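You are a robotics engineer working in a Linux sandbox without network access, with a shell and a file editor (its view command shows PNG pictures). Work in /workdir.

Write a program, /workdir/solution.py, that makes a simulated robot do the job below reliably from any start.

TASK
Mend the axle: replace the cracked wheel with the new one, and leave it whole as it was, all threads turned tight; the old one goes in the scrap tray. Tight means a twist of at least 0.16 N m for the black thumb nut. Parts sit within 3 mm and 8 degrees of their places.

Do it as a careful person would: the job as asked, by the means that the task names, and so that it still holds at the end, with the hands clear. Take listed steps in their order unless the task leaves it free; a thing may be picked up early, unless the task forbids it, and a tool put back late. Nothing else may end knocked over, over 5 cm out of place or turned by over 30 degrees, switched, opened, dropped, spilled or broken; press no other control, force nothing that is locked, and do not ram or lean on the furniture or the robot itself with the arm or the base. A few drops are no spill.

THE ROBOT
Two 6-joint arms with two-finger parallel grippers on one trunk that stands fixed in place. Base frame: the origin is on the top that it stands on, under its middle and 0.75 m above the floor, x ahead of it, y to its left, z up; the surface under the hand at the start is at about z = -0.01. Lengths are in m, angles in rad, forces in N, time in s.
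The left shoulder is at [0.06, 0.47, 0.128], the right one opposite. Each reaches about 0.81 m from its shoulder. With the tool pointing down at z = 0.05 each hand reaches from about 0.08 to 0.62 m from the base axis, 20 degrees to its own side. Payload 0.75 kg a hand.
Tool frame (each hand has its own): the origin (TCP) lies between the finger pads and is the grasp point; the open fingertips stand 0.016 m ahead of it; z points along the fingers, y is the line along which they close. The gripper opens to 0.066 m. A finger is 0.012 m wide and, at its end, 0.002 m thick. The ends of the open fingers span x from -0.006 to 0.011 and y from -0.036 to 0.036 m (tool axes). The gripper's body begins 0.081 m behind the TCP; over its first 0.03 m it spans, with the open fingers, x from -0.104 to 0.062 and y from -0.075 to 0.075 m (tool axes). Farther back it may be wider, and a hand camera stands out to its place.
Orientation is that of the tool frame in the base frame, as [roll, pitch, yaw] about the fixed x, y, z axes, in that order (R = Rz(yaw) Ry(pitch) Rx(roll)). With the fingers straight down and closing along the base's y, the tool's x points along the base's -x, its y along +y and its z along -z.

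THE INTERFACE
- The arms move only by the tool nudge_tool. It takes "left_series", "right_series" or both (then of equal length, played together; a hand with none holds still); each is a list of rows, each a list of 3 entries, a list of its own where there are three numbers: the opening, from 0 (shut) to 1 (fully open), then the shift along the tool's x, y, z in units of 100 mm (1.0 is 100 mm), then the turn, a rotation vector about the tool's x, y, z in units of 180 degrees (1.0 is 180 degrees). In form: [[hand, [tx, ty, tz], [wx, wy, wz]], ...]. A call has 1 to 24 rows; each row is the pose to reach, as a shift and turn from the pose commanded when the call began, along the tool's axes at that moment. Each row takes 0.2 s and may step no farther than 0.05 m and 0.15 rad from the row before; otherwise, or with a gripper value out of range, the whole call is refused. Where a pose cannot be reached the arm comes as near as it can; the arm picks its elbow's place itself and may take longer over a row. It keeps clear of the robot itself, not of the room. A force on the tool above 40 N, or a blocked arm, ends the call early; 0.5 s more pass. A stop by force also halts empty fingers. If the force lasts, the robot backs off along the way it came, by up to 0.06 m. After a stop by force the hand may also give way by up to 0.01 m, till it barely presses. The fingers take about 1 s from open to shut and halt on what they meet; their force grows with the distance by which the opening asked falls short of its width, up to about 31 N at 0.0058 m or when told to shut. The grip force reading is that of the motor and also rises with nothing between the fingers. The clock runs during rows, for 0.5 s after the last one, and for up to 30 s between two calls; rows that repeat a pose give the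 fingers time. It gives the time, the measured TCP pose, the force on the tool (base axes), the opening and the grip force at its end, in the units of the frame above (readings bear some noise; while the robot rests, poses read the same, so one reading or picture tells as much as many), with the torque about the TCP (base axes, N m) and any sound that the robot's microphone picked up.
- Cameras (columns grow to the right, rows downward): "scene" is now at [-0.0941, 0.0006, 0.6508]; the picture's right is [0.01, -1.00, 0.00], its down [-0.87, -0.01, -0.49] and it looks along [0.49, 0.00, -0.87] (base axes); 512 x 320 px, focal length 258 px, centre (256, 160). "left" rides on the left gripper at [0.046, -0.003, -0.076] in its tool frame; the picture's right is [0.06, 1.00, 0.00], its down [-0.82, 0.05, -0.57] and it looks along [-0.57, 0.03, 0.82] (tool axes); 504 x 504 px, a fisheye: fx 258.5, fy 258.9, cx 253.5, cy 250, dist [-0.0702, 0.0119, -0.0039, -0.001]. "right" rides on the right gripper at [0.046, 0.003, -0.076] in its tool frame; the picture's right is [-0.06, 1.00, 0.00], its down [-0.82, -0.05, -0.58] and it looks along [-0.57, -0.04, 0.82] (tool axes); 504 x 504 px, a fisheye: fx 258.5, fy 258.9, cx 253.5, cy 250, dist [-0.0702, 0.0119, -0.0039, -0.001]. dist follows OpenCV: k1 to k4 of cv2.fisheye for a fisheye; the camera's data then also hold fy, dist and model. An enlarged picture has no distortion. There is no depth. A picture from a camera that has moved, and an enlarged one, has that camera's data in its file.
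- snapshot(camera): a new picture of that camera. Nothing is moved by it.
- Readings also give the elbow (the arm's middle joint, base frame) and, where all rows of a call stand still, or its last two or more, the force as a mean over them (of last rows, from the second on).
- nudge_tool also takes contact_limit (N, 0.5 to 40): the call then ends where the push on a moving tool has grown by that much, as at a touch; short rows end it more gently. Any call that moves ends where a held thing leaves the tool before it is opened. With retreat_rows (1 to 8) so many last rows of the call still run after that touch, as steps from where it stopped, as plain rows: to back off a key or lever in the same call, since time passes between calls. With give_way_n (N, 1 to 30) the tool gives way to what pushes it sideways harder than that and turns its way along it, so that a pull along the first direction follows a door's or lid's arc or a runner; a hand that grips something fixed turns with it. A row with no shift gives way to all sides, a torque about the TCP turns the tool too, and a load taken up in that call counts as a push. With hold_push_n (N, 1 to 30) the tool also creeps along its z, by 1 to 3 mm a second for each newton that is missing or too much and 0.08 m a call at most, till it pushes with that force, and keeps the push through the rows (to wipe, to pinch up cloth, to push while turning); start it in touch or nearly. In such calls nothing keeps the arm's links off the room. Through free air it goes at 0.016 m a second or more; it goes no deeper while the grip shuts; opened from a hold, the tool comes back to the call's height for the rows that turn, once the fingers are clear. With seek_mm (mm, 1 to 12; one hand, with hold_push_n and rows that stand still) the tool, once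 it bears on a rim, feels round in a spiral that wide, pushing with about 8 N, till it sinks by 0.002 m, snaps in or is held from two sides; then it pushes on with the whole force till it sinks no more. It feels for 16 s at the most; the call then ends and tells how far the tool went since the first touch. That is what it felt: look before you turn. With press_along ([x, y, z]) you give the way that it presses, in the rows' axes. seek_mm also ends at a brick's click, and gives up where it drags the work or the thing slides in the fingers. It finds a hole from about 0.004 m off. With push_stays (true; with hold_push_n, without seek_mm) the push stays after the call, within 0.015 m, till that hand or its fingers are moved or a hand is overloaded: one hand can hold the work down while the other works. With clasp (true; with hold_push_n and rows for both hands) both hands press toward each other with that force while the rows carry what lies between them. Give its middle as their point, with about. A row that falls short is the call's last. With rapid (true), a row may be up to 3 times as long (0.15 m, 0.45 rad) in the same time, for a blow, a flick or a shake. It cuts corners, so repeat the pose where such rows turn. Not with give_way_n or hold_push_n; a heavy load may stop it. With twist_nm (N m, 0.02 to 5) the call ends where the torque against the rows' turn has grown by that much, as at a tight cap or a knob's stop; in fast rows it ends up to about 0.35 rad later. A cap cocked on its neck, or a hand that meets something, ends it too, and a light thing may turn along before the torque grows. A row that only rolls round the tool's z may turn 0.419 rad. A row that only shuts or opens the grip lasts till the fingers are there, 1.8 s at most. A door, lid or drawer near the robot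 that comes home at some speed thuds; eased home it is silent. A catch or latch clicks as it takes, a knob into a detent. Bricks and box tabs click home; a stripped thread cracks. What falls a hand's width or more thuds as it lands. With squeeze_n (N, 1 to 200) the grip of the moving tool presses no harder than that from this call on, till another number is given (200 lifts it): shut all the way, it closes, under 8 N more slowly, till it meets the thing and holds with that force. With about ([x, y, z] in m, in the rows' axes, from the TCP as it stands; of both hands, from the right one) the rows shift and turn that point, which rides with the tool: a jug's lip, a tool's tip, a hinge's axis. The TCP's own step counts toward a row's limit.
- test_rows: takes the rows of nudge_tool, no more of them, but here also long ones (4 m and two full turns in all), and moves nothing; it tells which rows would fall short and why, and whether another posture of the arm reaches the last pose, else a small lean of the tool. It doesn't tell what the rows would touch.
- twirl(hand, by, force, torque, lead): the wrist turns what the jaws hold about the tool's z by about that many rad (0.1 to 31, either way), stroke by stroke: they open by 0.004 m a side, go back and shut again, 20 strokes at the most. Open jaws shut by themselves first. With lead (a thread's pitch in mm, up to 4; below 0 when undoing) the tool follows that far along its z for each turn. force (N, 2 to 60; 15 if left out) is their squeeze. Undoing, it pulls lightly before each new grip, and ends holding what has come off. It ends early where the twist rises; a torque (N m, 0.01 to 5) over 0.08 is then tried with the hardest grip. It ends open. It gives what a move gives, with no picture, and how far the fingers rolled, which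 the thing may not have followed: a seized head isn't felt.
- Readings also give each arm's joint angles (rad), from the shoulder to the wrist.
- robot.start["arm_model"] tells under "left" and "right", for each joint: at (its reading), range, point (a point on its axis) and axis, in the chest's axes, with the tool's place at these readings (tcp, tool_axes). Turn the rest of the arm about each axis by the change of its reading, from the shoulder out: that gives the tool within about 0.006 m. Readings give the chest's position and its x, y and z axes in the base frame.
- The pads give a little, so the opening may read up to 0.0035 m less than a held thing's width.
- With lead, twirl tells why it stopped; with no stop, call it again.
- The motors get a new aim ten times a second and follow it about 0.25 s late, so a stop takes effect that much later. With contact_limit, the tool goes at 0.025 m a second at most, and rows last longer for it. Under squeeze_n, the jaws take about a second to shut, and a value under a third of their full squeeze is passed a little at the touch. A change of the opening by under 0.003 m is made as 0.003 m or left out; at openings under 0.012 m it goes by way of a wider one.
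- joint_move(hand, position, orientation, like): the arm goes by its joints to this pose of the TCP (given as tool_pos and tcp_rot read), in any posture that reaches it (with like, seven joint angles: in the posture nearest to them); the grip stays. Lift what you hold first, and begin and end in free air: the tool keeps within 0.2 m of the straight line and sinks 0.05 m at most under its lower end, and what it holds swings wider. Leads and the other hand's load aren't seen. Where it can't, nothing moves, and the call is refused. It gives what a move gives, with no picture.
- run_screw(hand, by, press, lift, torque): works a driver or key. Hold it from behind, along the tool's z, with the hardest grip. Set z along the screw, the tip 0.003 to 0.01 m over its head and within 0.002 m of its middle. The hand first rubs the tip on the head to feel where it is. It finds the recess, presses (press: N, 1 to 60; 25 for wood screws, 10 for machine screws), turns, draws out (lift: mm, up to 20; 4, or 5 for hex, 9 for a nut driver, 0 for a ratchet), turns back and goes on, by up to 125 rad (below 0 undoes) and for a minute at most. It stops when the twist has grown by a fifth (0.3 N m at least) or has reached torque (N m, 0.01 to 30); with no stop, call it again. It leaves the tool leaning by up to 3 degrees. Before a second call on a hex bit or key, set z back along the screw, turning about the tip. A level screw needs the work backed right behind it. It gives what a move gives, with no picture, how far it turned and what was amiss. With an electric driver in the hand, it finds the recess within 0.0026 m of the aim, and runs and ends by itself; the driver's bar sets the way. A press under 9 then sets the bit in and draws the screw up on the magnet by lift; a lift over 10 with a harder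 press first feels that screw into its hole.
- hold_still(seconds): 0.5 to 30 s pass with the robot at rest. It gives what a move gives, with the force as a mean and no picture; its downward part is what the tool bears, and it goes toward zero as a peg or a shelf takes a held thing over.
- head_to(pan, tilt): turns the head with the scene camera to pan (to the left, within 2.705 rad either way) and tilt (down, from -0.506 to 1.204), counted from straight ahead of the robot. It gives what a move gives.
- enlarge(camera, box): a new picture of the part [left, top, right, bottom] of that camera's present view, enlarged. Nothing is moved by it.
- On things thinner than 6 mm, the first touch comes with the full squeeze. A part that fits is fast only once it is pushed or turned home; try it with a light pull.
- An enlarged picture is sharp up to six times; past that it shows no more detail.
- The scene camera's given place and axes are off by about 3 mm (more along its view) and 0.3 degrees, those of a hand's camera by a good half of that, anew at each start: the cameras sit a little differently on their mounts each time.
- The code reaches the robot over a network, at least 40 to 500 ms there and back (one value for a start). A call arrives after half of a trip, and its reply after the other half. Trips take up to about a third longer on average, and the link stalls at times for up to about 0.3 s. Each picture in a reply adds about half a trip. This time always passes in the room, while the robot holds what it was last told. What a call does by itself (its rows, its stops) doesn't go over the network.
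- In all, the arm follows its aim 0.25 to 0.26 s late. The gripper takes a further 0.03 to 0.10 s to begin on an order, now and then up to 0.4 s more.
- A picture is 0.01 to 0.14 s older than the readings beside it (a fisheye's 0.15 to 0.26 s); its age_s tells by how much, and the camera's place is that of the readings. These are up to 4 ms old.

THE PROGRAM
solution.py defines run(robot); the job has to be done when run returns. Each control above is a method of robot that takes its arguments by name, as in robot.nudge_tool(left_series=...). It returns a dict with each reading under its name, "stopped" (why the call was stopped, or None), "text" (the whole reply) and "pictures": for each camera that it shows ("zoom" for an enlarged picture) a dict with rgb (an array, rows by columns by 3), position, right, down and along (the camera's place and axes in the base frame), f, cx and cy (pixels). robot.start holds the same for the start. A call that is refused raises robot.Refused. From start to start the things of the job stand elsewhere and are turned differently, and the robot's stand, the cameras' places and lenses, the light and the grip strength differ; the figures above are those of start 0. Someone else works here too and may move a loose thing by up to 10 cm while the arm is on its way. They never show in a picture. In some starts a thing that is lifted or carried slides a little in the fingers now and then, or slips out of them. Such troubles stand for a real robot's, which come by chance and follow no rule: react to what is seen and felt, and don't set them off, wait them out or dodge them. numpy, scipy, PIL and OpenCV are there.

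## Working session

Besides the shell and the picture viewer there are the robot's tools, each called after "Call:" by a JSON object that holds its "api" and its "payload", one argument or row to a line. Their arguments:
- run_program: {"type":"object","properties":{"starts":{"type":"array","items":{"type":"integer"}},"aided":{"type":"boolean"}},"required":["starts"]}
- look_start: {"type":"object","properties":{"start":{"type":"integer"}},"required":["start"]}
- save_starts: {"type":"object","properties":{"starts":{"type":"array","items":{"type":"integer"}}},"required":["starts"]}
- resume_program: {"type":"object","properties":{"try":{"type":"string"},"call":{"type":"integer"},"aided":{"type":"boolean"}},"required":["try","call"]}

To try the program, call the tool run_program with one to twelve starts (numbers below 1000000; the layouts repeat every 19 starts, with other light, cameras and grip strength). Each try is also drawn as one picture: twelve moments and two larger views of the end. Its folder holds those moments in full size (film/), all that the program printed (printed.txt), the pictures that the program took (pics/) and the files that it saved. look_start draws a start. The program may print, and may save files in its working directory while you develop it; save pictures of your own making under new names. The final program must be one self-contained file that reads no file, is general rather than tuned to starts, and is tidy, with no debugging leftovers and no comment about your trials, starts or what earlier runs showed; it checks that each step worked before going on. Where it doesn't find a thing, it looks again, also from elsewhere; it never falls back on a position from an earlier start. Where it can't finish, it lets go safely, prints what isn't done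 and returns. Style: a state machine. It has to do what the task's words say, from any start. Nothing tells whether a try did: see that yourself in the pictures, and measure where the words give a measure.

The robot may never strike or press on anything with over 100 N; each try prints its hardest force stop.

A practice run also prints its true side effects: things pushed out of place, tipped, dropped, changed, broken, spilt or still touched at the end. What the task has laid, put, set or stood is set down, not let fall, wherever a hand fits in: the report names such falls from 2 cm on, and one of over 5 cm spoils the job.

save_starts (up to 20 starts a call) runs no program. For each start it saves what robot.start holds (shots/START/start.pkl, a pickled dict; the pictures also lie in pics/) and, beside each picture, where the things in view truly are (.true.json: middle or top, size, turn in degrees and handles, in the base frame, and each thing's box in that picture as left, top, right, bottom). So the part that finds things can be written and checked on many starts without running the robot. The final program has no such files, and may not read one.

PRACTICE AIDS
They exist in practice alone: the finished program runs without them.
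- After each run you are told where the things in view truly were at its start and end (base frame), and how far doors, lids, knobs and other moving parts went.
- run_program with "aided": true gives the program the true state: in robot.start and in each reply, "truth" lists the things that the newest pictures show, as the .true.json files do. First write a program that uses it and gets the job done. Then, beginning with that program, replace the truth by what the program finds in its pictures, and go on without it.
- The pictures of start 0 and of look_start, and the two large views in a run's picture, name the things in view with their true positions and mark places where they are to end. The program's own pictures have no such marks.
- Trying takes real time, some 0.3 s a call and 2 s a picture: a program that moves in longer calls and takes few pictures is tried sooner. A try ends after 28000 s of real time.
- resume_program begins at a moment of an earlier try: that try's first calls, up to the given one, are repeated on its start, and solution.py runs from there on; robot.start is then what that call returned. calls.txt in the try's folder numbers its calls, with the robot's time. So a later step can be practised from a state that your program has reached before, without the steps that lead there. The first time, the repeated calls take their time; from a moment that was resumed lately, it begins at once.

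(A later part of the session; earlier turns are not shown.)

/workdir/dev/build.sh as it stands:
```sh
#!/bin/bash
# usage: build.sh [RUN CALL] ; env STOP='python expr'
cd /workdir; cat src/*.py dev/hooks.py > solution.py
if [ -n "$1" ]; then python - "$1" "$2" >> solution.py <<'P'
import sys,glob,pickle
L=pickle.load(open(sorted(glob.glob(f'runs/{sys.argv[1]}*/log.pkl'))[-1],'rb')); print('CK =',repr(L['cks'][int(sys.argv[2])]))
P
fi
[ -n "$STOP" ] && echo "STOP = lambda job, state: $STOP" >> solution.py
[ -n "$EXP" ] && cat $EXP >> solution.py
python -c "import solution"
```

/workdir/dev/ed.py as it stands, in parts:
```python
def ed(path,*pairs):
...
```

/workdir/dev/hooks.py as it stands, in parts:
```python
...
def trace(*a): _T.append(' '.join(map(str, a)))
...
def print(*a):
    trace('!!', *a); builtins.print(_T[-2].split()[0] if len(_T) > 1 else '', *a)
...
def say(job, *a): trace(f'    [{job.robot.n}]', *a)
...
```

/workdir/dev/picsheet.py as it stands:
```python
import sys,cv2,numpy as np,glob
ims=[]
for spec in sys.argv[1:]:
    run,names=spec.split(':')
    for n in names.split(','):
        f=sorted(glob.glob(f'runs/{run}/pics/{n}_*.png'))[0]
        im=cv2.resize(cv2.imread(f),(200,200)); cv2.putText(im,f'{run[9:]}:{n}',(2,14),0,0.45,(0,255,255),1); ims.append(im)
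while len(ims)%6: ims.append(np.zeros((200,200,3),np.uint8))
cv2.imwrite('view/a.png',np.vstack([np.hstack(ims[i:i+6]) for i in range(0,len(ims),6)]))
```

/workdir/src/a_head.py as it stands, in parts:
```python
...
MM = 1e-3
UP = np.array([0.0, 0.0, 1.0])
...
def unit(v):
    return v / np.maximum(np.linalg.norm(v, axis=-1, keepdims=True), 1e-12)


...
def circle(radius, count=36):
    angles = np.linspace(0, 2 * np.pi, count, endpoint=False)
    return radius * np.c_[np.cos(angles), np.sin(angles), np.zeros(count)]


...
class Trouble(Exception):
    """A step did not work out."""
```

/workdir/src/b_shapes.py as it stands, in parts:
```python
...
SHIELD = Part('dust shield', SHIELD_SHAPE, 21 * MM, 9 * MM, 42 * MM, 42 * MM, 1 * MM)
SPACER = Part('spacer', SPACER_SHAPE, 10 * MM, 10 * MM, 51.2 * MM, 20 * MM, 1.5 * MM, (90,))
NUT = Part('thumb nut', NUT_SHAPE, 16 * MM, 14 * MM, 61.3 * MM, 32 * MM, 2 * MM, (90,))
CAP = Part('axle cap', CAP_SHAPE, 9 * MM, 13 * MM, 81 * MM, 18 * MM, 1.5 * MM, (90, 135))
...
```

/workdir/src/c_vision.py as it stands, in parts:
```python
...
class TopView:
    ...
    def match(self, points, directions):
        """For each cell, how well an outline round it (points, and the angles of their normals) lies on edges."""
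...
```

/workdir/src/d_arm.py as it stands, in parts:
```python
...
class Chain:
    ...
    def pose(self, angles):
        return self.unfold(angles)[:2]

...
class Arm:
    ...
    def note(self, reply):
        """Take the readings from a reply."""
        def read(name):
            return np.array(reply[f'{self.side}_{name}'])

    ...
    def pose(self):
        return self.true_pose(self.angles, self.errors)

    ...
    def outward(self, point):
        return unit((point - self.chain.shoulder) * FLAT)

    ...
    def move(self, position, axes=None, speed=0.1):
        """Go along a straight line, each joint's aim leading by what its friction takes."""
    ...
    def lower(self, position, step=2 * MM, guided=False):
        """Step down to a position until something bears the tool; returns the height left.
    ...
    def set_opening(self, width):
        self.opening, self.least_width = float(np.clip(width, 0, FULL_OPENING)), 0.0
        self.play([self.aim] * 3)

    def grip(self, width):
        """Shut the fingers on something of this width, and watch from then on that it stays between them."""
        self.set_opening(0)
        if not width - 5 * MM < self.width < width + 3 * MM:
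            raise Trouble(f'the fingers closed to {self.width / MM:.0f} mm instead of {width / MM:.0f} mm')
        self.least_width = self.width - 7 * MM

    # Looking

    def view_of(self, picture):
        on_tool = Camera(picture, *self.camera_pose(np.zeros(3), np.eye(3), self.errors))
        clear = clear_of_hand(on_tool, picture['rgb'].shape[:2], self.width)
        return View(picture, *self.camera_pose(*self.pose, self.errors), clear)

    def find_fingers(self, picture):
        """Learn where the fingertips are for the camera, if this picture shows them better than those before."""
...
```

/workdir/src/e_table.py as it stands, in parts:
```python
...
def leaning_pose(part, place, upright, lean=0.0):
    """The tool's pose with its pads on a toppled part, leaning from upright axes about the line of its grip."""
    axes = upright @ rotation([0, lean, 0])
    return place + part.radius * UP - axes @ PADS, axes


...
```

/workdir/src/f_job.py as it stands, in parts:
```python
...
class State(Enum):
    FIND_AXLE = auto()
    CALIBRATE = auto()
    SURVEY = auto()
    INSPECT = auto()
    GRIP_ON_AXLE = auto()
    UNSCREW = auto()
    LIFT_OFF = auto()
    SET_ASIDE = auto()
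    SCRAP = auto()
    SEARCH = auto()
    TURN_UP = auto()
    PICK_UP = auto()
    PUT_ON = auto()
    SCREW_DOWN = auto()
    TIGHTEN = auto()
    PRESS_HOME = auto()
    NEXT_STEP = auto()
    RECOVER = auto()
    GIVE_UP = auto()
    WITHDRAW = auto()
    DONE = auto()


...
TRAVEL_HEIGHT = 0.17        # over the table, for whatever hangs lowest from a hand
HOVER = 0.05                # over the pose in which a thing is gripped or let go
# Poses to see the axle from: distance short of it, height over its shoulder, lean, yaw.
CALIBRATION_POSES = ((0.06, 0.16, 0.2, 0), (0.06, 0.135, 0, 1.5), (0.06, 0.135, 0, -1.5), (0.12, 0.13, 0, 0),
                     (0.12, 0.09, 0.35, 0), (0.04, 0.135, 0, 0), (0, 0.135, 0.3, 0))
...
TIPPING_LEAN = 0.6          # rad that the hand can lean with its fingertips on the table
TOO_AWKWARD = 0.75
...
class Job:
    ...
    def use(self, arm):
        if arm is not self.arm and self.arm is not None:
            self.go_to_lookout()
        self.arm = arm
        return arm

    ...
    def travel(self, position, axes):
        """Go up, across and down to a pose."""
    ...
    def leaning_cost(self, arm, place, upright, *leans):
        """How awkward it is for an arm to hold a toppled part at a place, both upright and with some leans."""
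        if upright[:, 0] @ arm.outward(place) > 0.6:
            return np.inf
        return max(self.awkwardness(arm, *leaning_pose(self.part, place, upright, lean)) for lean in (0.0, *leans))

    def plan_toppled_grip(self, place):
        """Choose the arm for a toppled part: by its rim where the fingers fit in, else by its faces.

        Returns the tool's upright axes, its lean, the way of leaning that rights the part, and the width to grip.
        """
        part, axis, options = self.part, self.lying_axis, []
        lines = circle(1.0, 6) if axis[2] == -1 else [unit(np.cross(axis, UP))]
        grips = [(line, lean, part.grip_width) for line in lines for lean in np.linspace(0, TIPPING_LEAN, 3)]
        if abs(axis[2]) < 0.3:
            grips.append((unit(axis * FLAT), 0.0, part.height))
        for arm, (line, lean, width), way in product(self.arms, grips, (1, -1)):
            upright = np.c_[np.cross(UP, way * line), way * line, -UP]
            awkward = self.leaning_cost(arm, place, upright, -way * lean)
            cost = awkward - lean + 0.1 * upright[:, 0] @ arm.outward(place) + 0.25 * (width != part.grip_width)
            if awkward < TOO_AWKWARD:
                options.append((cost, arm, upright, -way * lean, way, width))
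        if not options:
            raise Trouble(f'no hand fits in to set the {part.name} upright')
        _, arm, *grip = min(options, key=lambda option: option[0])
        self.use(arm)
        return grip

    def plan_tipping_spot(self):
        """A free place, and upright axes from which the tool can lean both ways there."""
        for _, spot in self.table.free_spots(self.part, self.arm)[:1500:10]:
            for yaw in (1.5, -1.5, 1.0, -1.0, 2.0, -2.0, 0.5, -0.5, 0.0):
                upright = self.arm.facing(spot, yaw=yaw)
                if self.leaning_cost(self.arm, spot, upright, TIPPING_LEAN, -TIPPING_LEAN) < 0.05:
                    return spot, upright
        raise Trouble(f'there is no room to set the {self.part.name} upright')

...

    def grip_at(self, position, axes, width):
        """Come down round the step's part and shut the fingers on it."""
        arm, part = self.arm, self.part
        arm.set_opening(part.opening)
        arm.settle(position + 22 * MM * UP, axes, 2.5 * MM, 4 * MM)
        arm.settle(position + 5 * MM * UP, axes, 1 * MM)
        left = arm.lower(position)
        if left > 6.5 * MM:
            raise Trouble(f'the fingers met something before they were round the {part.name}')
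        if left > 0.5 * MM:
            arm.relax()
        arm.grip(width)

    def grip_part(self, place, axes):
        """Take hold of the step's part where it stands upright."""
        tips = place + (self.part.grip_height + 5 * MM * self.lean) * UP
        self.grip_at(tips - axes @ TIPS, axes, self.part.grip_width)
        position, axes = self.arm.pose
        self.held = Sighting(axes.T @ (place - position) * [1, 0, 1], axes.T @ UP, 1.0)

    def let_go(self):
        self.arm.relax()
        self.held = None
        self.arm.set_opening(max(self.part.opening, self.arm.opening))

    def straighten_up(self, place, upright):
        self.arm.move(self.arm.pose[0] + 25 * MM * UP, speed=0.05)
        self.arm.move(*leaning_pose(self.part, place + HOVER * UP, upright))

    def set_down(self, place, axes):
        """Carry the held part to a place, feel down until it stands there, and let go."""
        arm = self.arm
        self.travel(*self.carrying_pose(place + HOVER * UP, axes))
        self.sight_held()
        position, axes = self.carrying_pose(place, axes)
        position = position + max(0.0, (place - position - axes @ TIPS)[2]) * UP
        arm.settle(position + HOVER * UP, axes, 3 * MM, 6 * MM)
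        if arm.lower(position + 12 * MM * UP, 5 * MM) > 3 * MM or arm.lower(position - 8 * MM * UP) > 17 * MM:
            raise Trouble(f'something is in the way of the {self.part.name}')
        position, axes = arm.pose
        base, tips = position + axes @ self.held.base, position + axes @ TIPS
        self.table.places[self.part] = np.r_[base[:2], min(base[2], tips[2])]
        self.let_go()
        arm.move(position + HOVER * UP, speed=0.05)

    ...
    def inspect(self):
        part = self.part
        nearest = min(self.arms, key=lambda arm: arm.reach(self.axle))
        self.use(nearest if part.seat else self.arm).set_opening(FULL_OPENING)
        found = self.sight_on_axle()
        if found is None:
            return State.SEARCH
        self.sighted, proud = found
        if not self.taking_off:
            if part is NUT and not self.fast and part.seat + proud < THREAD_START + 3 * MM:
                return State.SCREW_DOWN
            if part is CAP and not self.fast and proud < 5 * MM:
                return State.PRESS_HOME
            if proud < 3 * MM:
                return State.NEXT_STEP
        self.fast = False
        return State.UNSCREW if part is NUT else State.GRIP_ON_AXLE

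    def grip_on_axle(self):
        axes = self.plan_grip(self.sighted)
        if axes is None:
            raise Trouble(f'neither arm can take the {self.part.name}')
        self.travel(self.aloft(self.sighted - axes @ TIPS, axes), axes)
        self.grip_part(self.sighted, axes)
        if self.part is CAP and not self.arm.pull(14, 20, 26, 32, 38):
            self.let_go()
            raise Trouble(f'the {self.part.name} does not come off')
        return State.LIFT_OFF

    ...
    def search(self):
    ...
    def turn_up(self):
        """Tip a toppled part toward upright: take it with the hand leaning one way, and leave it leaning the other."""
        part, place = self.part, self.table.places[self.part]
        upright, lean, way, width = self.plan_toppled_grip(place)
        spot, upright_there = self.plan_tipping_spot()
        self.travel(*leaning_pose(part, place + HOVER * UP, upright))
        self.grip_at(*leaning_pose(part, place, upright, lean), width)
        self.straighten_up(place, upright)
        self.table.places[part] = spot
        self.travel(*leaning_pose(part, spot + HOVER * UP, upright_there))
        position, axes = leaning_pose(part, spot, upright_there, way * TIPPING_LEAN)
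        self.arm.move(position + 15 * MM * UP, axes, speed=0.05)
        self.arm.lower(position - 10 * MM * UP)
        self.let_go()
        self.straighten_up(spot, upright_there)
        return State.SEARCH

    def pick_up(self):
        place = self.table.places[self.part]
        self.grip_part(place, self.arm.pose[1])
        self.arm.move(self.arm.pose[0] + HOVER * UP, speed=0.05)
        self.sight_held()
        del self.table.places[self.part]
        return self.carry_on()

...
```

```bash
cd /workdir && sed -n 95,318p src/c_vision.py
```

```text
    for inner, outer, low, high in shape.solids:
        ends = (np.array([[low + margin], [high - margin]]) - points[:, 2]) / (sight[:, 2] + 1e-9)
        enter, leave = np.maximum(ends.min(0), 0), ends.max(0)
        seen &= ~((leave > enter) & (radius_at(np.clip(nearest, enter, leave)) < outer - margin)
                  & (np.maximum(radius_at(enter), radius_at(leave)) > inner + margin))
    return base + points[seen] @ frame * MM, tangents[seen] @ frame, frame


def outline_pixels(camera, points, tangents):
    pixels = camera.project(points)
    along = unit(camera.project(points + 1e-4 * tangents) - pixels)
    return pixels, along, along[:, ::-1] * [1, -1]


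def nearest_edges(view, pixels, along, across, reach):
    """For each outline pixel: the offset of the likeliest edge, its weight, and whether it is in clear view."""
    steps = np.arange(-reach - 1, reach + 1.01, 0.5)
    lines = pixels[:, None] + across[:, None] * steps[:, None]
    profile = sum(sample(view.image, lines + along[:, None] * shift) for shift in (-1.5, 0, 1.5)) / 3
    clear = sample(view.clear, lines).min(1) > 0.99
    slope, steps = np.linalg.norm(profile[:, 2:] - profile[:, :-2], axis=2), steps[1:-1]
    inner = slope[:, 1:-1]
    peaks = (inner >= slope[:, :-2]) & (inner > slope[:, 2:])
    score = peaks * inner / (inner + 6) * np.exp(-0.5 * (steps[1:-1] / (0.6 * reach)) ** 2)
    rows, best = np.arange(len(pixels)), score.argmax(1) + 1
    before, top, after = slope[rows, best - 1], slope[rows, best], slope[rows, best + 1]
    offset = steps[best] + 0.25 * (before - after) / np.minimum(before - 2 * top + after, -1e-6)
    weight = clear * peaks.any(1) * top ** 2 / (top ** 2 + 16)
    return np.clip(offset, -reach, reach), weight, clear


def fit_shape(view, shape, base, axis, reaches=(8, 6, 4, 3, 2, 2), shift_sd=0.02, tilt_sd=0.1):
    """Move and tilt a shape until its outline lies on the picture's edges."""
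    first_base, first_axis, quality = base, axis, 0.0
    prior = 1 / np.r_[np.broadcast_to(shift_sd, 3), tilt_sd, tilt_sd] ** 2
    for reach in reaches:
        points, tangents, frame = outline(view, shape, base, axis)
        if len(points) < 8:
            return Sighting(base, axis, 0.0)
        pixels, along, across = outline_pixels(view, points, tangents)
        offset, weight, clear = nearest_edges(view, pixels, along, across, reach)
        motions = list(np.eye(3)) + [np.cross(pivot, points - base) for pivot in frame[:2]]
        effect = np.stack([((view.project(points + 1e-5 * m) - pixels) * across).sum(1) for m in motions], 1) / 1e-5
        way_back = np.r_[first_base - base, frame[:2] @ np.cross(axis, first_axis)]
        change = np.zeros(5)
        for scale in np.maximum(0.5, 0.5 * reach * 0.75 ** np.arange(6)):
            trust = weight / (1 + ((offset - effect @ change) / scale) ** 2) ** 2
            change = np.linalg.solve(effect.T @ (effect * trust[:, None]) + np.diag(prior),
                                     effect.T @ (trust * offset) + prior * way_back)
        base, axis = base + change[:3], rotation(change[3:] @ frame[:2]) @ axis
        close = max(1.0, 0.3 * MM * view.focal[0] / np.linalg.norm(base - view.position))
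        quality = weight[np.abs(offset - effect @ change) < close].sum() / max(clear.sum(), 0.4 * len(clear))
    return Sighting(base, axis, quality)


def fit_near(view, shape, base, axis, within, **options):
    """Slide the outline over the picture by up to `within` metres, then fit it where it matches best."""
    points, tangents, _ = outline(view, shape, base, axis, 8.0)
    pixels, _, across = outline_pixels(view, points, tangents)
    middle = points.mean(0)
    reach = within * view.focal[0] / np.linalg.norm(middle - view.position)
    step = max(1.5, reach / 25)
    smooth = cv2.GaussianBlur(view.image, (0, 0), 0.5 * step)
    slopes = [cv2.Sobel(smooth, -1, *d) * view.clear[..., None] * step / 16 for d in ((1, 0), (0, 1))]
    line = np.arange(-reach, reach + step, step)
    shifts = np.stack(np.meshgrid(line, line), -1).reshape(-1, 2)
    probe = pixels + shifts[:, None]
    strength = np.linalg.norm(sum(sample(s, probe) * across[:, [i]].astype(np.float32)
                                  for i, s in enumerate(slopes)), axis=2)
    score = (strength / (strength + 4)).mean(1)
    found, pixel = [], view.project(middle)
    for _ in range(3):
        shift = shifts[score.argmax()]
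        score[np.linalg.norm(shifts - shift, axis=1) < 2.5 * step] = 0
        moved = base + view.on_level(pixel + shift, middle[2]) - middle
        found.append(fit_shape(view, shape, moved, axis, **options))
    return max(found, key=lambda sighting: sighting.quality)


def finger_corners(width):
    return [(FINGER + [0, width / 2, 0]) * [1, side, 1] for side in (1, -1)]


def clear_of_hand(camera, size, width):
    """Mask of the pixels beside the hand, for a camera given in the tool's frame."""
    clear = np.ones(size, np.uint8)
    for corners in finger_corners(width):
        border = np.linspace(corners, np.roll(corners, -1, 0), 12, axis=1).reshape(-1, 3)
        cv2.fillPoly(clear, [np.round(camera.project(border)).astype(np.int32)], 0)
    if camera.distortion is not None:
        rays = camera.ray(np.indices(size)[::-1].transpose(1, 2, 0))
        clear[(rays[..., 2] < 0.25) | (rays @ camera.axes[2] < 0.47)] = 0
    return cv2.erode(clear, np.ones((7, 7))).astype(np.float32)


def fit_fingers(view, width):
    """How far a hand camera, given in the tool's frame, sits off its place, and how well its fingers fit then."""
    edges = [(np.linspace(corners[i], corners[i + 1], count + 2)[1:-1], unit(corners[i + 1] - corners[i]))
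             for corners in finger_corners(width) for i, count in FINGER_EDGES]
    points = np.vstack([line for line, _ in edges])
    tangents = np.vstack([np.broadcast_to(tangent, line.shape) for line, tangent in edges])
    shifts = (np.indices((13, 13, 13)).reshape(3, -1).T - 6) * MM
    probe, across = view.project(points - shifts[:, None]), outline_pixels(view, points, tangents)[2]
    brightness = np.log(view.image.sum(2) + 30)
    contrast = np.abs(sample(brightness, probe + 3 * across) - sample(brightness, probe - 3 * across))
    shift, quality = shifts[np.minimum(contrast, 0.7).sum(1).argmax()], 0.0
    for reach in (6, 4, 2, 2):
        pixels, along, across = outline_pixels(view, points - shift, tangents)
        offset, weight, _ = nearest_edges(view, pixels, along, across, reach)
        fit = least_squares(lambda x: (((view.project(points - x) - pixels) * across).sum(1) - offset) * weight,
                            shift, loss='cauchy', f_scale=reach / 4, x_scale=MM)
        shift, quality = fit.x, (weight * (np.abs(fit.fun) < 0.8)).mean()
    return shift, quality


def is_blue(colour, least=0.08):
    r, g, b = np.moveaxis(colour, -1, 0)
    return ((b - r) / (b + r + 20) > least) & (g > (1 + 0.6 * least) * r)


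def is_red(colour):
    r, g, b = colour
    return (r - max(g, b)) / (r + 15) > 0.28


def wood(shade, plain):
    """Which of a picture's plain pixels have the table's colour; `shade` is the picture's logarithm."""
    if not plain.any():
        return plain
    shade = cv2.GaussianBlur(shade, (0, 0), 1.0)
    light = shade.mean(2)
    hue = shade - light[..., None]
    warmth = hue[..., 0] - hue[..., 2]
    warm = plain & (warmth >= np.median(warmth[plain]))
    return (plain & (np.linalg.norm(hue - np.median(hue[warm], 0), axis=2) < 0.025 + 0.07 * np.median(warmth[warm]))
            & (np.abs(light - np.median(light[warm])) < 0.45))


def colour_at(view, points):
    """The colour that most of these points show, or None if they are out of view."""
    pixels = view.project(points)
    seen = sample(view.clear, pixels) > 0.99
    return np.median(sample(view.image, pixels)[seen], 0) if seen.mean() > 0.3 else None


def blobs(mask, least):
    """Middles of a mask's patches, largest first."""
    _, _, stats, middles = cv2.connectedComponentsWithStats(mask.astype(np.uint8))
    areas = stats[1:, cv2.CC_STAT_AREA]
    return [middles[1 + i] for i in np.argsort(-areas) if areas[i] >= least]


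def find_stack(view, table):
    """The assembled axle, sought from its blue cap; `table` is the rough height of the table."""
    best = Sighting(np.zeros(3), UP, 0.0)
    for pixel in [blob for least in (0.25, 0.12) for blob in blobs(is_blue(view.image, least) * view.clear, 25)[:3]]:
        cap = view.on_level(pixel, table + 0.149)
        if np.linalg.norm(cap - view.position) > 0.6:
            continue
        leaning = [(0, 0)] + [(t * np.cos(a), t * np.sin(a)) for t, n in ((0.05, 6), (0.1, 10))
                              for a in np.arange(n) * 2 * np.pi / n]
        for lean in leaning:
            axis = unit(np.r_[lean, 1.0])
            found = fit_shape(view, STACK_SHAPE, cap - 0.089 * axis, axis, (12, 9, 6, 4, 3, 2, 2))
            best = max(best, found, key=lambda sighting: sighting.quality)
            if best.quality > 0.62:
                return best
    return best


CLEARLY_SEEN = 0.45     # the least quality of a sighting that is believed
CELL = 2 * MM
CORNER = np.array([-0.08, -0.64])
GRID = CORNER + np.indices((380, 640)).transpose(1, 2, 0) * CELL


class TopView:
    """What some pictures show of a level at some height, redrawn on the grid."""

    def __init__(self, views, height):
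        self.points = np.dstack([GRID, np.full(GRID.shape[:2], height)])
        count, grain, self.bare = 0, 0, False
        for view in views:
            pixels = view.project(self.points)
            seen = (sample(view.clear, pixels) > 0.99) & (unit(view.position - self.points)[..., 2] > 0.62)
            shade = np.log(sample(view.image, pixels) + 25)
            dx, dy = cv2.Sobel(shade, -1, 0, 1) / 8, cv2.Sobel(shade, -1, 1, 0) / 8
            edges = (dx * dx + dy * dy).sum(2)
            count = count + seen.astype(np.float32)
            grain = grain + np.array([dx * dx - dy * dy, 2 * dx * dy]).sum(3) * seen / (edges + 0.04 ** 2)
            self.bare = self.bare | wood(shade, seen & (edges < 0.05 ** 2))
        self.grain = grain / np.maximum(count, 1)

    def match(self, points, directions):
        """For each cell, how well an outline round it (points, and the angles of their normals) lies on edges."""
        cells = np.round(points / CELL).astype(int)
        half, score = np.abs(cells).max(), 0
        for grain, wave in zip(self.grain, (np.cos, np.sin)):
            kernel = np.zeros((2 * half + 1,) * 2, np.float32)
            np.add.at(kernel, tuple((cells + half).T), wave(2 * directions) / len(cells))
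            score = score + cv2.filter2D(grain, -1, kernel, borderType=cv2.BORDER_CONSTANT)
        return score

    def circles(self, radii, least=0.25, most=40):
        """The likeliest middles of concentric circles, best first."""
        angles = np.linspace(0, 2 * np.pi, 180, endpoint=False)
        ring = np.c_[np.cos(angles), np.sin(angles)]
        score = self.match(np.vstack([ring * radius for radius in radii]), np.tile(angles, len(radii)))
        for _ in range(most):
            best = np.unravel_index(score.argmax(), score.shape)
            if score[best] < least:
                break
            yield self.points[best]
            score[flat_distance(GRID, GRID[best]) < max(radii)] = 0

    def square(self, half):
        """Middle, turn and score of the likeliest square."""
        found = []
        for turn in np.linspace(0, np.pi / 2, 45, endpoint=False):
            points, directions = square_outline(half, turn)
            score = self.match(points[:, :2], directions)
            best = np.unravel_index(score.argmax(), score.shape)
            found.append((self.points[best], turn, score[best]))
        return max(found, key=lambda entry: entry[2])
```

```bash
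cd /workdir && python - <<'E'
import cv2,numpy as np
r='runs/050_start117037/pics/'
ims=[cv2.resize(cv2.imread(r+f),(420,420)) for f in ('257_zoom.png','270_left.png','265_right.png')]
cv2.imwrite('view/a.png',np.hstack(ims))
E
grep -n -i "spacer" runs/041_start56823/trace.txt | head -12; sed -n '/GRIP_ON_AXLE spacer/,/INSPECT dust/p' runs/041_start56823/trace.txt | cut -c1-200 | head -24
```

```text
33:[193] t=394 INSPECT spacer
36:[197] t=401 GRIP_ON_AXLE spacer
39:[211] t=422 LIFT_OFF spacer
41:[217] t=430 SET_ASIDE spacer
45:[237] t=461 SEARCH spacer
[197] t=401 GRIP_ON_AXLE spacer
    [197] plan right lean 0.0 at [262.9  -1.9 109.4] yaw 0.0
    [209] lower left 2.7 [2.2 7.  8.2]
[211] t=422 LIFT_OFF spacer
    [217] held [ 3.3 -0.1 17.3] [ 0.  -0.5] 0.85 w 17.6
[217] t=430 SET_ASIDE spacer
    [220] held [ 3.2 -0.1 17.5] [-0.3  0.1] 0.78 w 17.6
    [229] lower left -0.6 [0.9 0.4 2.2]
    [234] lower left 11.5 [3.1 0.7 8.3]
[237] t=461 SEARCH spacer
    [237] plan right lean 0.0 at [ 491.2 -379.9    1.9] yaw 0.0
!! END 239 463.6 steps left 7
```

View /workdir/view/a.png

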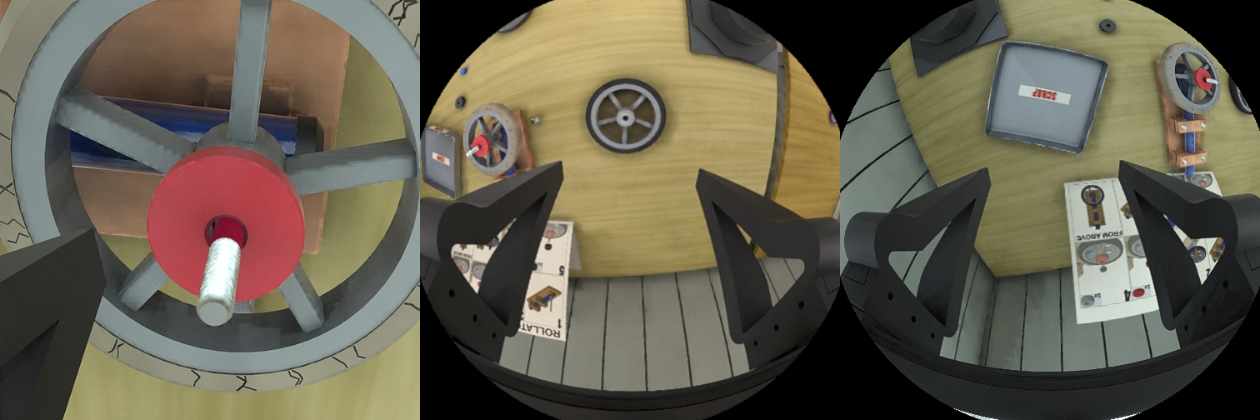

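```bash
cd /workdir && sed -n 192,213p runs/050_start117037/calls.txt | tr '\n' ';'; cat > solution.py <<'E'
def run(robot):
    s = robot.start
    print(s['clock'], s['right_tool_pos'], s['right_gripper_width'], s['right_ft_force'], [l for l in s['text'].splitlines() if l.startswith('heard')])
    for k in range(3):
        r = robot.snapshot(camera='right')
        print([(t['name'][:9], t['centre'], t.get('tilt')) for t in r['truth'] if 'centre' in t and ('spacer' in t['name'] or 'shield' in t['name'])])
        robot.hold_still(seconds=0.5)
E
```

```text
192 343.6 s enlarge;193 347.1 s nudge_tool;194 348.8 s nudge_tool;195 350.7 s nudge_tool;196 352.0 s nudge_tool;197 352.9 s nudge_tool;198 353.8 s nudge_tool;199 354.7 s nudge_tool;200 355.6 s nudge_tool;201 356.4 s nudge_tool;202 357.3 s nudge_tool;203 358.2 s nudge_tool;204 359.1 s nudge_tool;205 360.0 s nudge_tool;206 360.9 s nudge_tool;207 361.8 s nudge_tool;208 362.7 s nudge_tool;209 363.8 s nudge_tool;210 365.4 s nudge_tool;211 366.3 s nudge_tool;212 368.0 s nudge_tool;213 369.9 s nudge_tool;
```

Call:
{"api": "resume_program", "payload": {
  "try": "050_start117037",
  "call": 204,
  "aided": true
}}

```text
start 117037: the program ran to its end; ended at 364 s after 6 calls; force stops 0; side effects: none; picture: runs/051_start117037/film.png
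truly, at the start (base frame, m): new wheel middle [0.304, 0.234, 0.012], turned -6.0 degrees; red dust shield middle [0.297, -0.033, 0.098], turned -87.0 degrees; black thumb nut middle [0.297, -0.033, 0.12], turned -87.0 degrees; blue axle cap middle [0.297, -0.033, 0.14], turned -87.0 degrees; cracked wheel middle [0.297, -0.033, 0.072], turned -87.0 degrees; scrap tray top [0.315, -0.326, -0.005], turned -116.0 degrees; scrap tray middle [0.315, -0.326, 0.007], turned -116.0 degrees; wheel leaflet middle [0.633, -0.13, 0.124], turned -95.0 degrees
truly, at the end (base frame, m): new wheel middle [0.304, 0.234, 0.012], turned -6.0 degrees; red dust shield middle [0.298, -0.034, 0.098], turned -72.0 degrees; black thumb nut middle [0.184, -0.171, -0.002], turned 129.0 degrees; blue axle cap middle [0.102, -0.15, -0.001], turned -69.0 degrees; cracked wheel middle [0.298, -0.034, 0.072], turned -90.0 degrees; scrap tray top [0.315, -0.326, -0.005], turned -116.0 degrees; scrap tray middle [0.315, -0.326, 0.007], turned -116.0 degrees; wheel leaflet middle [0.633, -0.13, 0.124], turned -95.0 degrees
359.1 [0.3026, -0.0281, 0.1209] 0.0356 [1.0, 0.4, 2.5] []
[('red dust ', [0.298, -0.034, 0.098], 0), ('steel spa', [0.297, 0.004, 0.103], 110)]
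[('red dust ', [0.298, -0.034, 0.098], 0)]
[('red dust ', [0.298, -0.034, 0.098], 0)]
```

```bash
cd /workdir && cat > solution.py <<'E'
def run(robot):
    s = robot.start
    print(s['clock'], s['right_tool_pos'], s['right_gripper_width'], s['right_ft_force'])
    for k in range(2):
        r = robot.snapshot(camera='right')
        print([(t['name'][:9], t['centre'], t.get('tilt'), t.get('turn')) for t in r['truth'] if 'centre' in t and ('spacer' in t['name'] or 'shield' in t['name'])])
    robot.enlarge(camera='right', box=[170, 190, 340, 360])
E
```

```text
(no output)
```

Call:
{"api": "resume_program", "payload": {
  "try": "050_start117037",
  "call": 202,
  "aided": true
}}

```text
start 117037: the program ran to its end; ended at 358 s after 3 calls; force stops 0; side effects: rw shield is still touched; picture: runs/052_start117037/film.png
truly, at the start (base frame, m): new wheel middle [0.304, 0.234, 0.012], turned -6.0 degrees; red dust shield middle [0.297, -0.033, 0.098], turned -87.0 degrees; black thumb nut middle [0.297, -0.033, 0.12], turned -87.0 degrees; blue axle cap middle [0.297, -0.033, 0.14], turned -87.0 degrees; cracked wheel middle [0.297, -0.033, 0.072], turned -87.0 degrees; scrap tray top [0.315, -0.326, -0.005], turned -116.0 degrees; scrap tray middle [0.315, -0.326, 0.007], turned -116.0 degrees; wheel leaflet middle [0.633, -0.13, 0.124], turned -95.0 degrees
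truly, at the end (base frame, m): new wheel middle [0.304, 0.234, 0.012], turned -6.0 degrees; red dust shield middle [0.297, -0.033, 0.098], turned -87.0 degrees; steel spacer middle [0.297, -0.033, 0.107], turned -87.0 degrees; black thumb nut middle [0.184, -0.171, -0.002], turned 129.0 degrees; blue axle cap middle [0.102, -0.15, -0.001], turned -69.0 degrees; cracked wheel middle [0.297, -0.033, 0.072], turned -87.0 degrees; scrap tray top [0.315, -0.326, -0.005], turned -116.0 degrees; scrap tray middle [0.315, -0.326, 0.007], turned -116.0 degrees; wheel leaflet middle [0.633, -0.13, 0.124], turned -95.0 degrees
357.3 [0.3009, -0.0261, 0.1164] 0.036 [4.3, 6.6, 3.0]
[('red dust ', [0.297, -0.033, 0.098], 0, None), ('steel spa', [0.297, -0.033, 0.107], 0, None)]
[('red dust ', [0.297, -0.033, 0.098], 0, None), ('steel spa', [0.297, -0.033, 0.107], 0, None)]
```

Call:
{"api": "resume_program", "payload": {
  "try": "050_start117037",
  "call": 203,
  "aided": true
}}

```text
start 117037: the program ran to its end; ended at 359 s after 3 calls; force stops 0; side effects: rw shield is still touched; picture: runs/053_start117037/film.png
truly, at the start (base frame, m): new wheel middle [0.304, 0.234, 0.012], turned -6.0 degrees; red dust shield middle [0.297, -0.033, 0.098], turned -87.0 degrees; black thumb nut middle [0.297, -0.033, 0.12], turned -87.0 degrees; blue axle cap middle [0.297, -0.033, 0.14], turned -87.0 degrees; cracked wheel middle [0.297, -0.033, 0.072], turned -87.0 degrees; scrap tray top [0.315, -0.326, -0.005], turned -116.0 degrees; scrap tray middle [0.315, -0.326, 0.007], turned -116.0 degrees; wheel leaflet middle [0.633, -0.13, 0.124], turned -95.0 degrees
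truly, at the end (base frame, m): new wheel middle [0.304, 0.234, 0.012], turned -6.0 degrees; red dust shield middle [0.297, -0.033, 0.098], turned -91.0 degrees; steel spacer middle [0.297, -0.034, 0.107], turned -91.0 degrees; black thumb nut middle [0.184, -0.171, -0.002], turned 129.0 degrees; blue axle cap middle [0.102, -0.15, -0.001], turned -69.0 degrees; cracked wheel middle [0.297, -0.033, 0.072], turned -87.0 degrees; scrap tray top [0.315, -0.326, -0.005], turned -116.0 degrees; scrap tray middle [0.315, -0.326, 0.007], turned -116.0 degrees; wheel leaflet middle [0.633, -0.13, 0.124], turned -95.0 degrees
358.2 [0.3006, -0.0266, 0.1164] 0.036 [3.1, 4.6, 2.7]
[('red dust ', [0.297, -0.034, 0.098], 0, None), ('steel spa', [0.297, -0.034, 0.107], 0, None)]
[('red dust ', [0.297, -0.034, 0.098], 0, None), ('steel spa', [0.297, -0.034, 0.107], 0, None)]
```

```bash
cd /workdir && python - <<'E'
import re,glob,collections,numpy as np
d=collections.defaultdict(list)
for f in sorted(glob.glob('runs/03[2-5]*/trace.txt')):
    st=None
    for l in open(f):
        if m:=re.match(r'\[\d+\] t=\d+ (.*)',l): st=m[1]; k=0
        elif m:=re.search(r'lower left (\S+) \[\s*(\S+)\s+(\S+)\s+(\S+?)\s*\]',l):
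            d[(st,k)].append((float(m[1]),float(m[4]))); k+=1
for k,v in sorted(d.items()):
    if len(v)>8:
        a=np.array(v); print(k,len(v),'left',np.percentile(a[:,0],[0,10,50,90,100]).round(1),'Fz',np.percentile(a[:,1],[0,50,90,100]).round(1))
E
ls runs | grep -E "^0(38|39|40)"; cat runs/03[89]*/printed.txt runs/040*/printed.txt | cut -c1-250 | head -20; python dev/picsheet.py 052_start117037:$(ls runs/052_start117037/pics | grep zoom.png | tail -1 | cut -c1-3) 053_start117037:$(ls runs/053_start117037/pics | grep zoom.png | tail -1 | cut -c1-3); ls runs/052_start117037/pics | tail -4
```

```text
('GRIP_ON_AXLE axle cap', 0) 46 left [-3.1 -1.2  0.2  0.9  1. ] Fz [0.  1.8 2.6 3.7]
('GRIP_ON_AXLE cracked wheel', 0) 44 left [-1.7 -0.8  0.   0.7  1. ] Fz [-0.8  1.9  2.6  3.5]
('GRIP_ON_AXLE dust shield', 0) 47 left [-3.  -1.8 -0.5  0.8  1. ] Fz [-0.9  1.4  2.6  3.2]
('GRIP_ON_AXLE spacer', 0) 45 left [1.3 1.6 2.3 2.8 3.5] Fz [ 5.2  7.6 10.1 11.9]
('PICK_UP axle cap', 0) 43 left [-0.7 -0.3  0.3  0.9  2.1] Fz [0.9 2.6 4.6 9.6]
('PICK_UP dust shield', 0) 44 left [-0.1  0.   0.4  0.8  1.2] Fz [ 1.5  3.   5.6 15. ]
('PICK_UP new wheel', 0) 47 left [-0.7 -0.2  0.3  0.8  0.9] Fz [1.  2.3 2.8 3.6]
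('PICK_UP spacer', 0) 46 left [-1.2 -0.6  0.2  1.7  4.1] Fz [ 0.9  2.2  7.1 10.7]
('PICK_UP thumb nut', 0) 42 left [-1.2 -0.3  0.4  0.9  1. ] Fz [0.9 2.3 3.8 6.3]
('PRESS_HOME axle cap', 0) 42 left [6.  6.4 6.9 7.5 7.8] Fz [ 5.   7.9 10.1 11.9]
('PUT_ON axle cap', 0) 42 left [ 0.2  0.6  1.7  9.3 10.6] Fz [ 1.6  7.  11.  13.9]
('PUT_ON axle cap', 1) 42 left [0.2 1.2 5.6 6.7 8.6] Fz [-0.8  9.6 12.5 18.7]
('PUT_ON axle cap', 2) 15 left [ 1.   5.3  6.2  8.9 10.9] Fz [ 6.  10.7 12.6 13.6]
('PUT_ON dust shield', 0) 44 left [-3.8 -1.4  0.1  7.6  8.7] Fz [ 0.   2.   8.3 11.5]
('PUT_ON dust shield', 1) 44 left [-1.5  0.7  5.  22.1 22.8] Fz [-1.7  7.6 11.2 12.8]
('PUT_ON dust shield', 2) 15 left [ 4.4  4.4  5.  22.1 22.7] Fz [ 8.5 11.  13.  13.6]
('PUT_ON new wheel', 0) 44 left [-4.  -1.8 -0.   0.7  0.9] Fz [-1.4  0.4  1.2  2.5]
('PUT_ON new wheel', 1) 44 left [ 3.1  3.7  4.2 31.6 63.6] Fz [ 3.4  7.9 10.7 11.4]
('PUT_ON new wheel', 2) 12 left [ 3.7  3.9  4.5 10.3 18.2] Fz [ 5.   8.2 10.7 11.4]
('PUT_ON spacer', 0) 42 left [-2.  -0.6  8.2  9.8 11.4] Fz [-3.   5.1 10.5 11.7]
('PUT_ON spacer', 1) 42 left [-3.6 -1.5  1.  14.5 33.4] Fz [-4.   5.6 11.  12.1]
('PUT_ON spacer', 2) 29 left [ 5.   5.1  7.3 14.2 15.2] Fz [ 5.2 11.1 13.9 17.6]
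('PUT_ON spacer', 3) 14 left [4.5 5.2 5.6 6.5 6.8] Fz [ 5.3 10.  12.1 12.2]
('PUT_ON thumb nut', 0) 42 left [-1.7 -0.8  1.   8.6 10.1] Fz [ 1.2  3.6 11.2 13.2]
('PUT_ON thumb nut', 1) 42 left [-2.7 -0.6  3.   4.2  4.4] Fz [-4.7  5.7 10.9 12.8]
('PUT_ON thumb nut', 2) 19 left [2.8 3.2 3.7 4.3 4.4] Fz [ 7.6 11.6 13.3 14.1]
('SCRAP cracked wheel', 0) 44 left [-1.3 -0.7 -0.   0.8  1. ] Fz [-1.   0.3  0.8  1.3]
('SCRAP cracked wheel', 1) 44 left [ 4.4  5.4  7.3  8.8 10.6] Fz [ 3.6 11.3 16.7 20.1]
('SET_ASIDE axle cap', 0) 46 left [-1.4 -0.6  0.2  9.9 12.3] Fz [ 1.2  2.6  9.6 15.4]
('SET_ASIDE axle cap', 1) 34 left [ 7.7  7.9  9.1 11.8 12.3] Fz [ 6.7 11.3 13.1 16.9]
('SET_ASIDE dust shield', 0) 45 left [-1.4 -0.5  0.3 10.  11.8] Fz [ 0.2  2.1  9.8 12.7]
('SET_ASIDE dust shield', 1) 33 left [ 8.   8.2  9.4 12.3 13.6] Fz [ 5.3  9.  14.3 18.1]
('SET_ASIDE spacer', 0) 44 left [-1.1 -0.7  0.4 10.1 13.7] Fz [ 0.8  2.1  9.5 13.1]
('SET_ASIDE spacer', 1) 33 left [ 7.6  8.2  9.6 11.1 13.3] Fz [ 5.3 10.1 12.7 18.7]
('SET_ASIDE thumb nut', 0) 46 left [-1.3 -0.8  0.   8.6 10.9] Fz [ 0.9  2.1 12.  14.7]
('SET_ASIDE thumb nut', 1) 34 left [ 6.9  7.6  8.9 10.8 11.8] Fz [ 5.3 10.6 15.8 16.6]
038_start56823
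039_start56823
040_start56823
left [0.3159, 0.2761, 0.3383] 0.0657 [-3.8, 2.4, -3.6]
right [0.2776, 0.0049, 0.1229] 0.0357 [-1.3, -0.7, -1.1]
[]
left [('new wheel', [0.255, 0.277, 0.013]), ('steel spacer', [0.275, 0.136, -0.003])]
right [('new wheel', [0.255, 0.277, 0.013]), ('steel spacer', [0.275, 0.136, -0.003])]
scene [('new wheel', [0.255, 0.277, 0.013]), ('steel spacer', [0.275, 0.136, -0.003])]
left [0.3159, 0.2761, 0.3383] 0.0657 [-3.9, 2.4, -3.6]
right [0.2801, 0.0058, 0.133] 0.0357 [4.1, 11.1, 2.0]
[]
left [('new wheel', [0.255, 0.277, 0.013])]
right [('new wheel', [0.255, 0.277, 0.013]), ('steel spacer', [0.28, -0.003, 0.108])]
scene [('new wheel', [0.255, 0.277, 0.013]), ('steel spacer', [0.28, -0.003, 0.108])]
left [0.3159, 0.2761, 0.3383] 0.0657 [-3.9, 2.4, -3.6]
right [0.2796, 0.0056, 0.119] 0.0357 [3.9, 10.0, 2.5]
[]
left [('new wheel', [0.255, 0.277, 0.013]), ('steel spacer', [0.281, -0.003, 0.108])]
right [('new wheel', [0.255, 0.277, 0.013]), ('steel spacer', [0.281, -0.003, 0.108])]
scene [('new wheel', [0.255, 0.277, 0.013]), ('steel spacer', [0.281, -0.003, 0.108])]
241_right.json
241_right.png
242_zoom.json
242_zoom.png
```

```bash
cd /workdir && python - <<'E'
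exec(open('dev/ed.py').read())
ed('src/d_arm.py',
('    def grip(self, width):','    # Looking'),
'''    def grip(self, *widths):
        """Shut the fingers on something that is this wide, and watch from then on that it stays between them."""
        self.set_opening(0)
        if not min(widths) - 5 * MM < self.width < max(widths) + 3 * MM:
            raise Trouble(f'the fingers closed to {self.width / MM:.0f} mm instead of {widths[0] / MM:.0f} mm')
        self.least_width = min(self.width, *widths) - 7 * MM

''')
E
grep -n -A12 "def grip(" src/d_arm.py; cat dev/ed.py
```

```text
288:    def grip(self, *widths):
289-        """Shut the fingers on something that is this wide, and watch from then on that it stays between them."""
290-        self.set_opening(0)
291-        if not min(widths) - 5 * MM < self.width < max(widths) + 3 * MM:
292-            raise Trouble(f'the fingers closed to {self.width / MM:.0f} mm instead of {widths[0] / MM:.0f} mm')
293-        self.least_width = min(self.width, *widths) - 7 * MM
294-
295-    # Looking
296-
297-    def view_of(self, picture):
298-        on_tool = Camera(picture, *self.camera_pose(np.zeros(3), np.eye(3), self.errors))
299-        clear = clear_of_hand(on_tool, picture['rgb'].shape[:2], self.width)
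300-        return View(picture, *self.camera_pose(*self.pose, self.errors), clear)
def ed(path,*pairs):
    s=open('/workdir/'+path).read()
    for a,b in zip(pairs[::2],pairs[1::2]):
        if isinstance(a,tuple):
            i=s.index(a[0]); j=s.index(a[1],i+1) if a[1] else len(s); s=s[:i]+b+s[j:]
        else:
            assert s.count(a)==1,(s.count(a),a); s=s.replace(a,b)
    open('/workdir/'+path,'w').write(s)
```

```bash
cd /workdir && python - <<'E'
exec(open('dev/ed.py').read())
ed('src/f_job.py',
"    TURN_UP = auto()\n","    TURN_UP = auto()\n    FETCH_OUT = auto()\n",
('    def plan_toppled_grip(self, place):','    def plan_tipping_spot'),
'''    def plan_toppled_grip(self, place):
        """Choose the arm that takes a toppled part by its rim.

        Returns the tool's upright axes, its lean and the way of leaning that rights the part; None if no hand fits in.
        """
        axis, options = self.lying_axis, []
        lines = circle(1.0, 6) if axis[2] == -1 else [unit(np.cross(axis, UP))]
        for arm, line, lean, way in product(self.arms, lines, np.linspace(0, TIPPING_LEAN, 3), (1, -1)):
            upright = np.c_[np.cross(UP, way * line), way * line, -UP]
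            awkward = self.leaning_cost(arm, place, upright, -way * lean)
            cost = awkward - lean + 0.1 * upright[:, 0] @ arm.outward(place)
            if awkward < TOO_AWKWARD:
                options.append((cost, arm, upright, -way * lean, way))
        if not options:
            return None
        _, arm, *grip = min(options, key=lambda option: option[0])
        self.use(arm)
        return grip

''',
"    def grip_at(self, position, axes, width):","    def grip_at(self, position, axes, *widths):",
"        arm.grip(width)\n","        arm.grip(*widths)\n",
('    def grip_part(self, place, axes):','        self.grip_at(tips'),
'''    def grip_part(self, place, axes, higher=0.0):
        """Take hold of the step's part where it stands upright."""
        tips = place + (self.part.grip_height + 5 * MM * self.lean + higher) * UP
''',
"        self.grip_part(self.sighted, axes)\n","        self.grip_part(self.sighted, axes, SHIELD_BERTH if self.part is SPACER else 0.0)\n",
"HOVER = 0.05                # over the pose in which a thing is gripped or let go\n",
"HOVER = 0.05                # over the pose in which a thing is gripped or let go\nSHIELD_BERTH = 3.5 * MM     # keeps the fingertips off the shield while they take the spacer from it\n",
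('        upright, lean, way, width = self.plan_toppled_grip(place)','        spot, upright_there ='),
'''        grip = self.plan_toppled_grip(place)
        if grip is None:
            return State.FETCH_OUT
        upright, lean, way = grip
''',
"upright, lean), width)","upright, lean), part.grip_width)",
"    def pick_up(self):",
'''    def fetch_out(self):
        """Bring a toppled part from a tight place into the open, gripping it whichever way the hand fits in."""
        arm, part = self.arm, self.part
        spot, upright = self.plan_tipping_spot()
        self.grip_at(*leaning_pose(part, self.table.places[part], arm.pose[1]), part.grip_width, part.height)
        arm.move(arm.pose[0] + HOVER * UP, speed=0.05)
        self.table.places[part] = spot
        self.travel(*leaning_pose(part, spot + HOVER * UP, upright))
        self.leave_leaning(spot, upright, 0.0)
        return State.SEARCH

    def pick_up(self):''',
('        self.table.places[part] = spot\n        self.travel(*leaning_pose(part, spot + HOVER * UP, upright_there))','        return State.SEARCH\n\n    def fetch_out'),
'''        self.leave_leaning(spot, upright_there, way * TIPPING_LEAN)
''',
'''        self.table.places[part] = spot
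        self.travel(*leaning_pose(part, spot + HOVER * UP, upright))
        self.leave_leaning(spot, upright, 0.0)''','''        self.leave_leaning(spot, upright, 0.0)''',
"    def set_down(self, place, axes):",
'''    def leave_leaning(self, place, upright, lean):
        """Carry a toppled part to a place, and set it down there with the hand leaning."""
        self.table.places[self.part] = place
        self.travel(*leaning_pose(self.part, place + HOVER * UP, upright))
        position, axes = leaning_pose(self.part, place, upright, lean)
        self.arm.move(position + 15 * MM * UP, axes, speed=0.05)
        self.arm.lower(position - 10 * MM * UP)
        self.let_go()
        self.straighten_up(place, upright)

    def set_down(self, place, axes):''')
E
sed -n '/def turn_up/,/def pick_up/p' src/f_job.py; STOP='state is State.GRIP_ON_AXLE and job.part is SPACER' dev/build.sh
```

```text
    def turn_up(self):
        """Tip a toppled part toward upright: take it with the hand leaning one way, and leave it leaning the other."""
        part, place = self.part, self.table.places[self.part]
        grip = self.plan_toppled_grip(place)
        if grip is None:
            return State.FETCH_OUT
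        upright, lean, way = grip
        spot, upright_there = self.plan_tipping_spot()
        self.travel(*leaning_pose(part, place + HOVER * UP, upright))
        self.grip_at(*leaning_pose(part, place, upright, lean), part.grip_width)
        self.straighten_up(place, upright)
        self.leave_leaning(spot, upright_there, way * TIPPING_LEAN)
        return State.SEARCH

    def fetch_out(self):
        """Bring a toppled part from a tight place into the open, gripping it whichever way the hand fits in."""
        arm, part = self.arm, self.part
        spot, upright = self.plan_tipping_spot()
        self.grip_at(*leaning_pose(part, self.table.places[part], arm.pose[1]), part.grip_width, part.height)
        arm.move(arm.pose[0] + HOVER * UP, speed=0.05)
        self.leave_leaning(spot, upright, 0.0)
        return State.SEARCH

    def pick_up(self):
```

Call:
{"api": "run_program", "payload": {
  "starts": [117037],
  "aided": true
}}

```text
start 117037: the program ran to its end; ended at 353 s after 200 calls; force stops 0; side effects: none; picture: runs/054_start117037/film.png
truly, at the start (base frame, m): new wheel middle [0.304, 0.234, 0.012], turned -6.0 degrees; red dust shield middle [0.297, -0.033, 0.098], turned -87.0 degrees; black thumb nut middle [0.297, -0.033, 0.12], turned -87.0 degrees; blue axle cap middle [0.297, -0.033, 0.14], turned -87.0 degrees; cracked wheel middle [0.297, -0.033, 0.072], turned -87.0 degrees; scrap tray top [0.315, -0.326, -0.005], turned -116.0 degrees; scrap tray middle [0.315, -0.326, 0.007], turned -116.0 degrees; wheel leaflet middle [0.633, -0.13, 0.124], turned -95.0 degrees
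truly, at the end (base frame, m): new wheel middle [0.304, 0.234, 0.012], turned -6.0 degrees; red dust shield middle [0.297, -0.033, 0.098], turned -87.0 degrees; steel spacer middle [0.297, -0.033, 0.107], turned -87.0 degrees; black thumb nut middle [0.181, -0.18, -0.002], turned 122.0 degrees; blue axle cap middle [0.104, -0.151, -0.001], turned -68.0 degrees; cracked wheel middle [0.297, -0.033, 0.072], turned -87.0 degrees; scrap tray top [0.315, -0.326, -0.005], turned -116.0 degrees; scrap tray middle [0.315, -0.326, 0.007], turned -116.0 degrees; wheel leaflet middle [0.633, -0.13, 0.124], turned -95.0 degrees
[200] END 200 353.1 steps left 8
```

```bash
cd /workdir && cat > /tmp/e.py <<'E'
_load = load_job
def load_job(data, robot):
    j = _load(data, robot)
    for a in j.arms:
        a.note(robot.start); a.aim = a.angles + a.slack
    return j
CK = (CK[0], 'INSPECT', CK[2])
_NAMES = {SPACER: 'steel spacer', NUT: 'black thumb nut', CAP: 'blue axle cap', SHIELD: 'red dust shield'}
def _true(j):
    t = j.robot.now.get(_NAMES.get(j.part), {})
    return {k: v for k, v in t.items() if k in ('centre', 'tilt')}
_sl = sight_lying
def sight_lying(view, part, place):
    r = _sl(view, part, place); j = sys._getframe(1).f_locals['self']
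    say(j, 'lying', r and (r.base * 1e3, r.axis * 10, round(r.quality, 2)), _true(j)); return r
E
EXP=/tmp/e.py STOP='job.part is SHIELD' dev/build.sh 054 200
```

```text
(no output)
```

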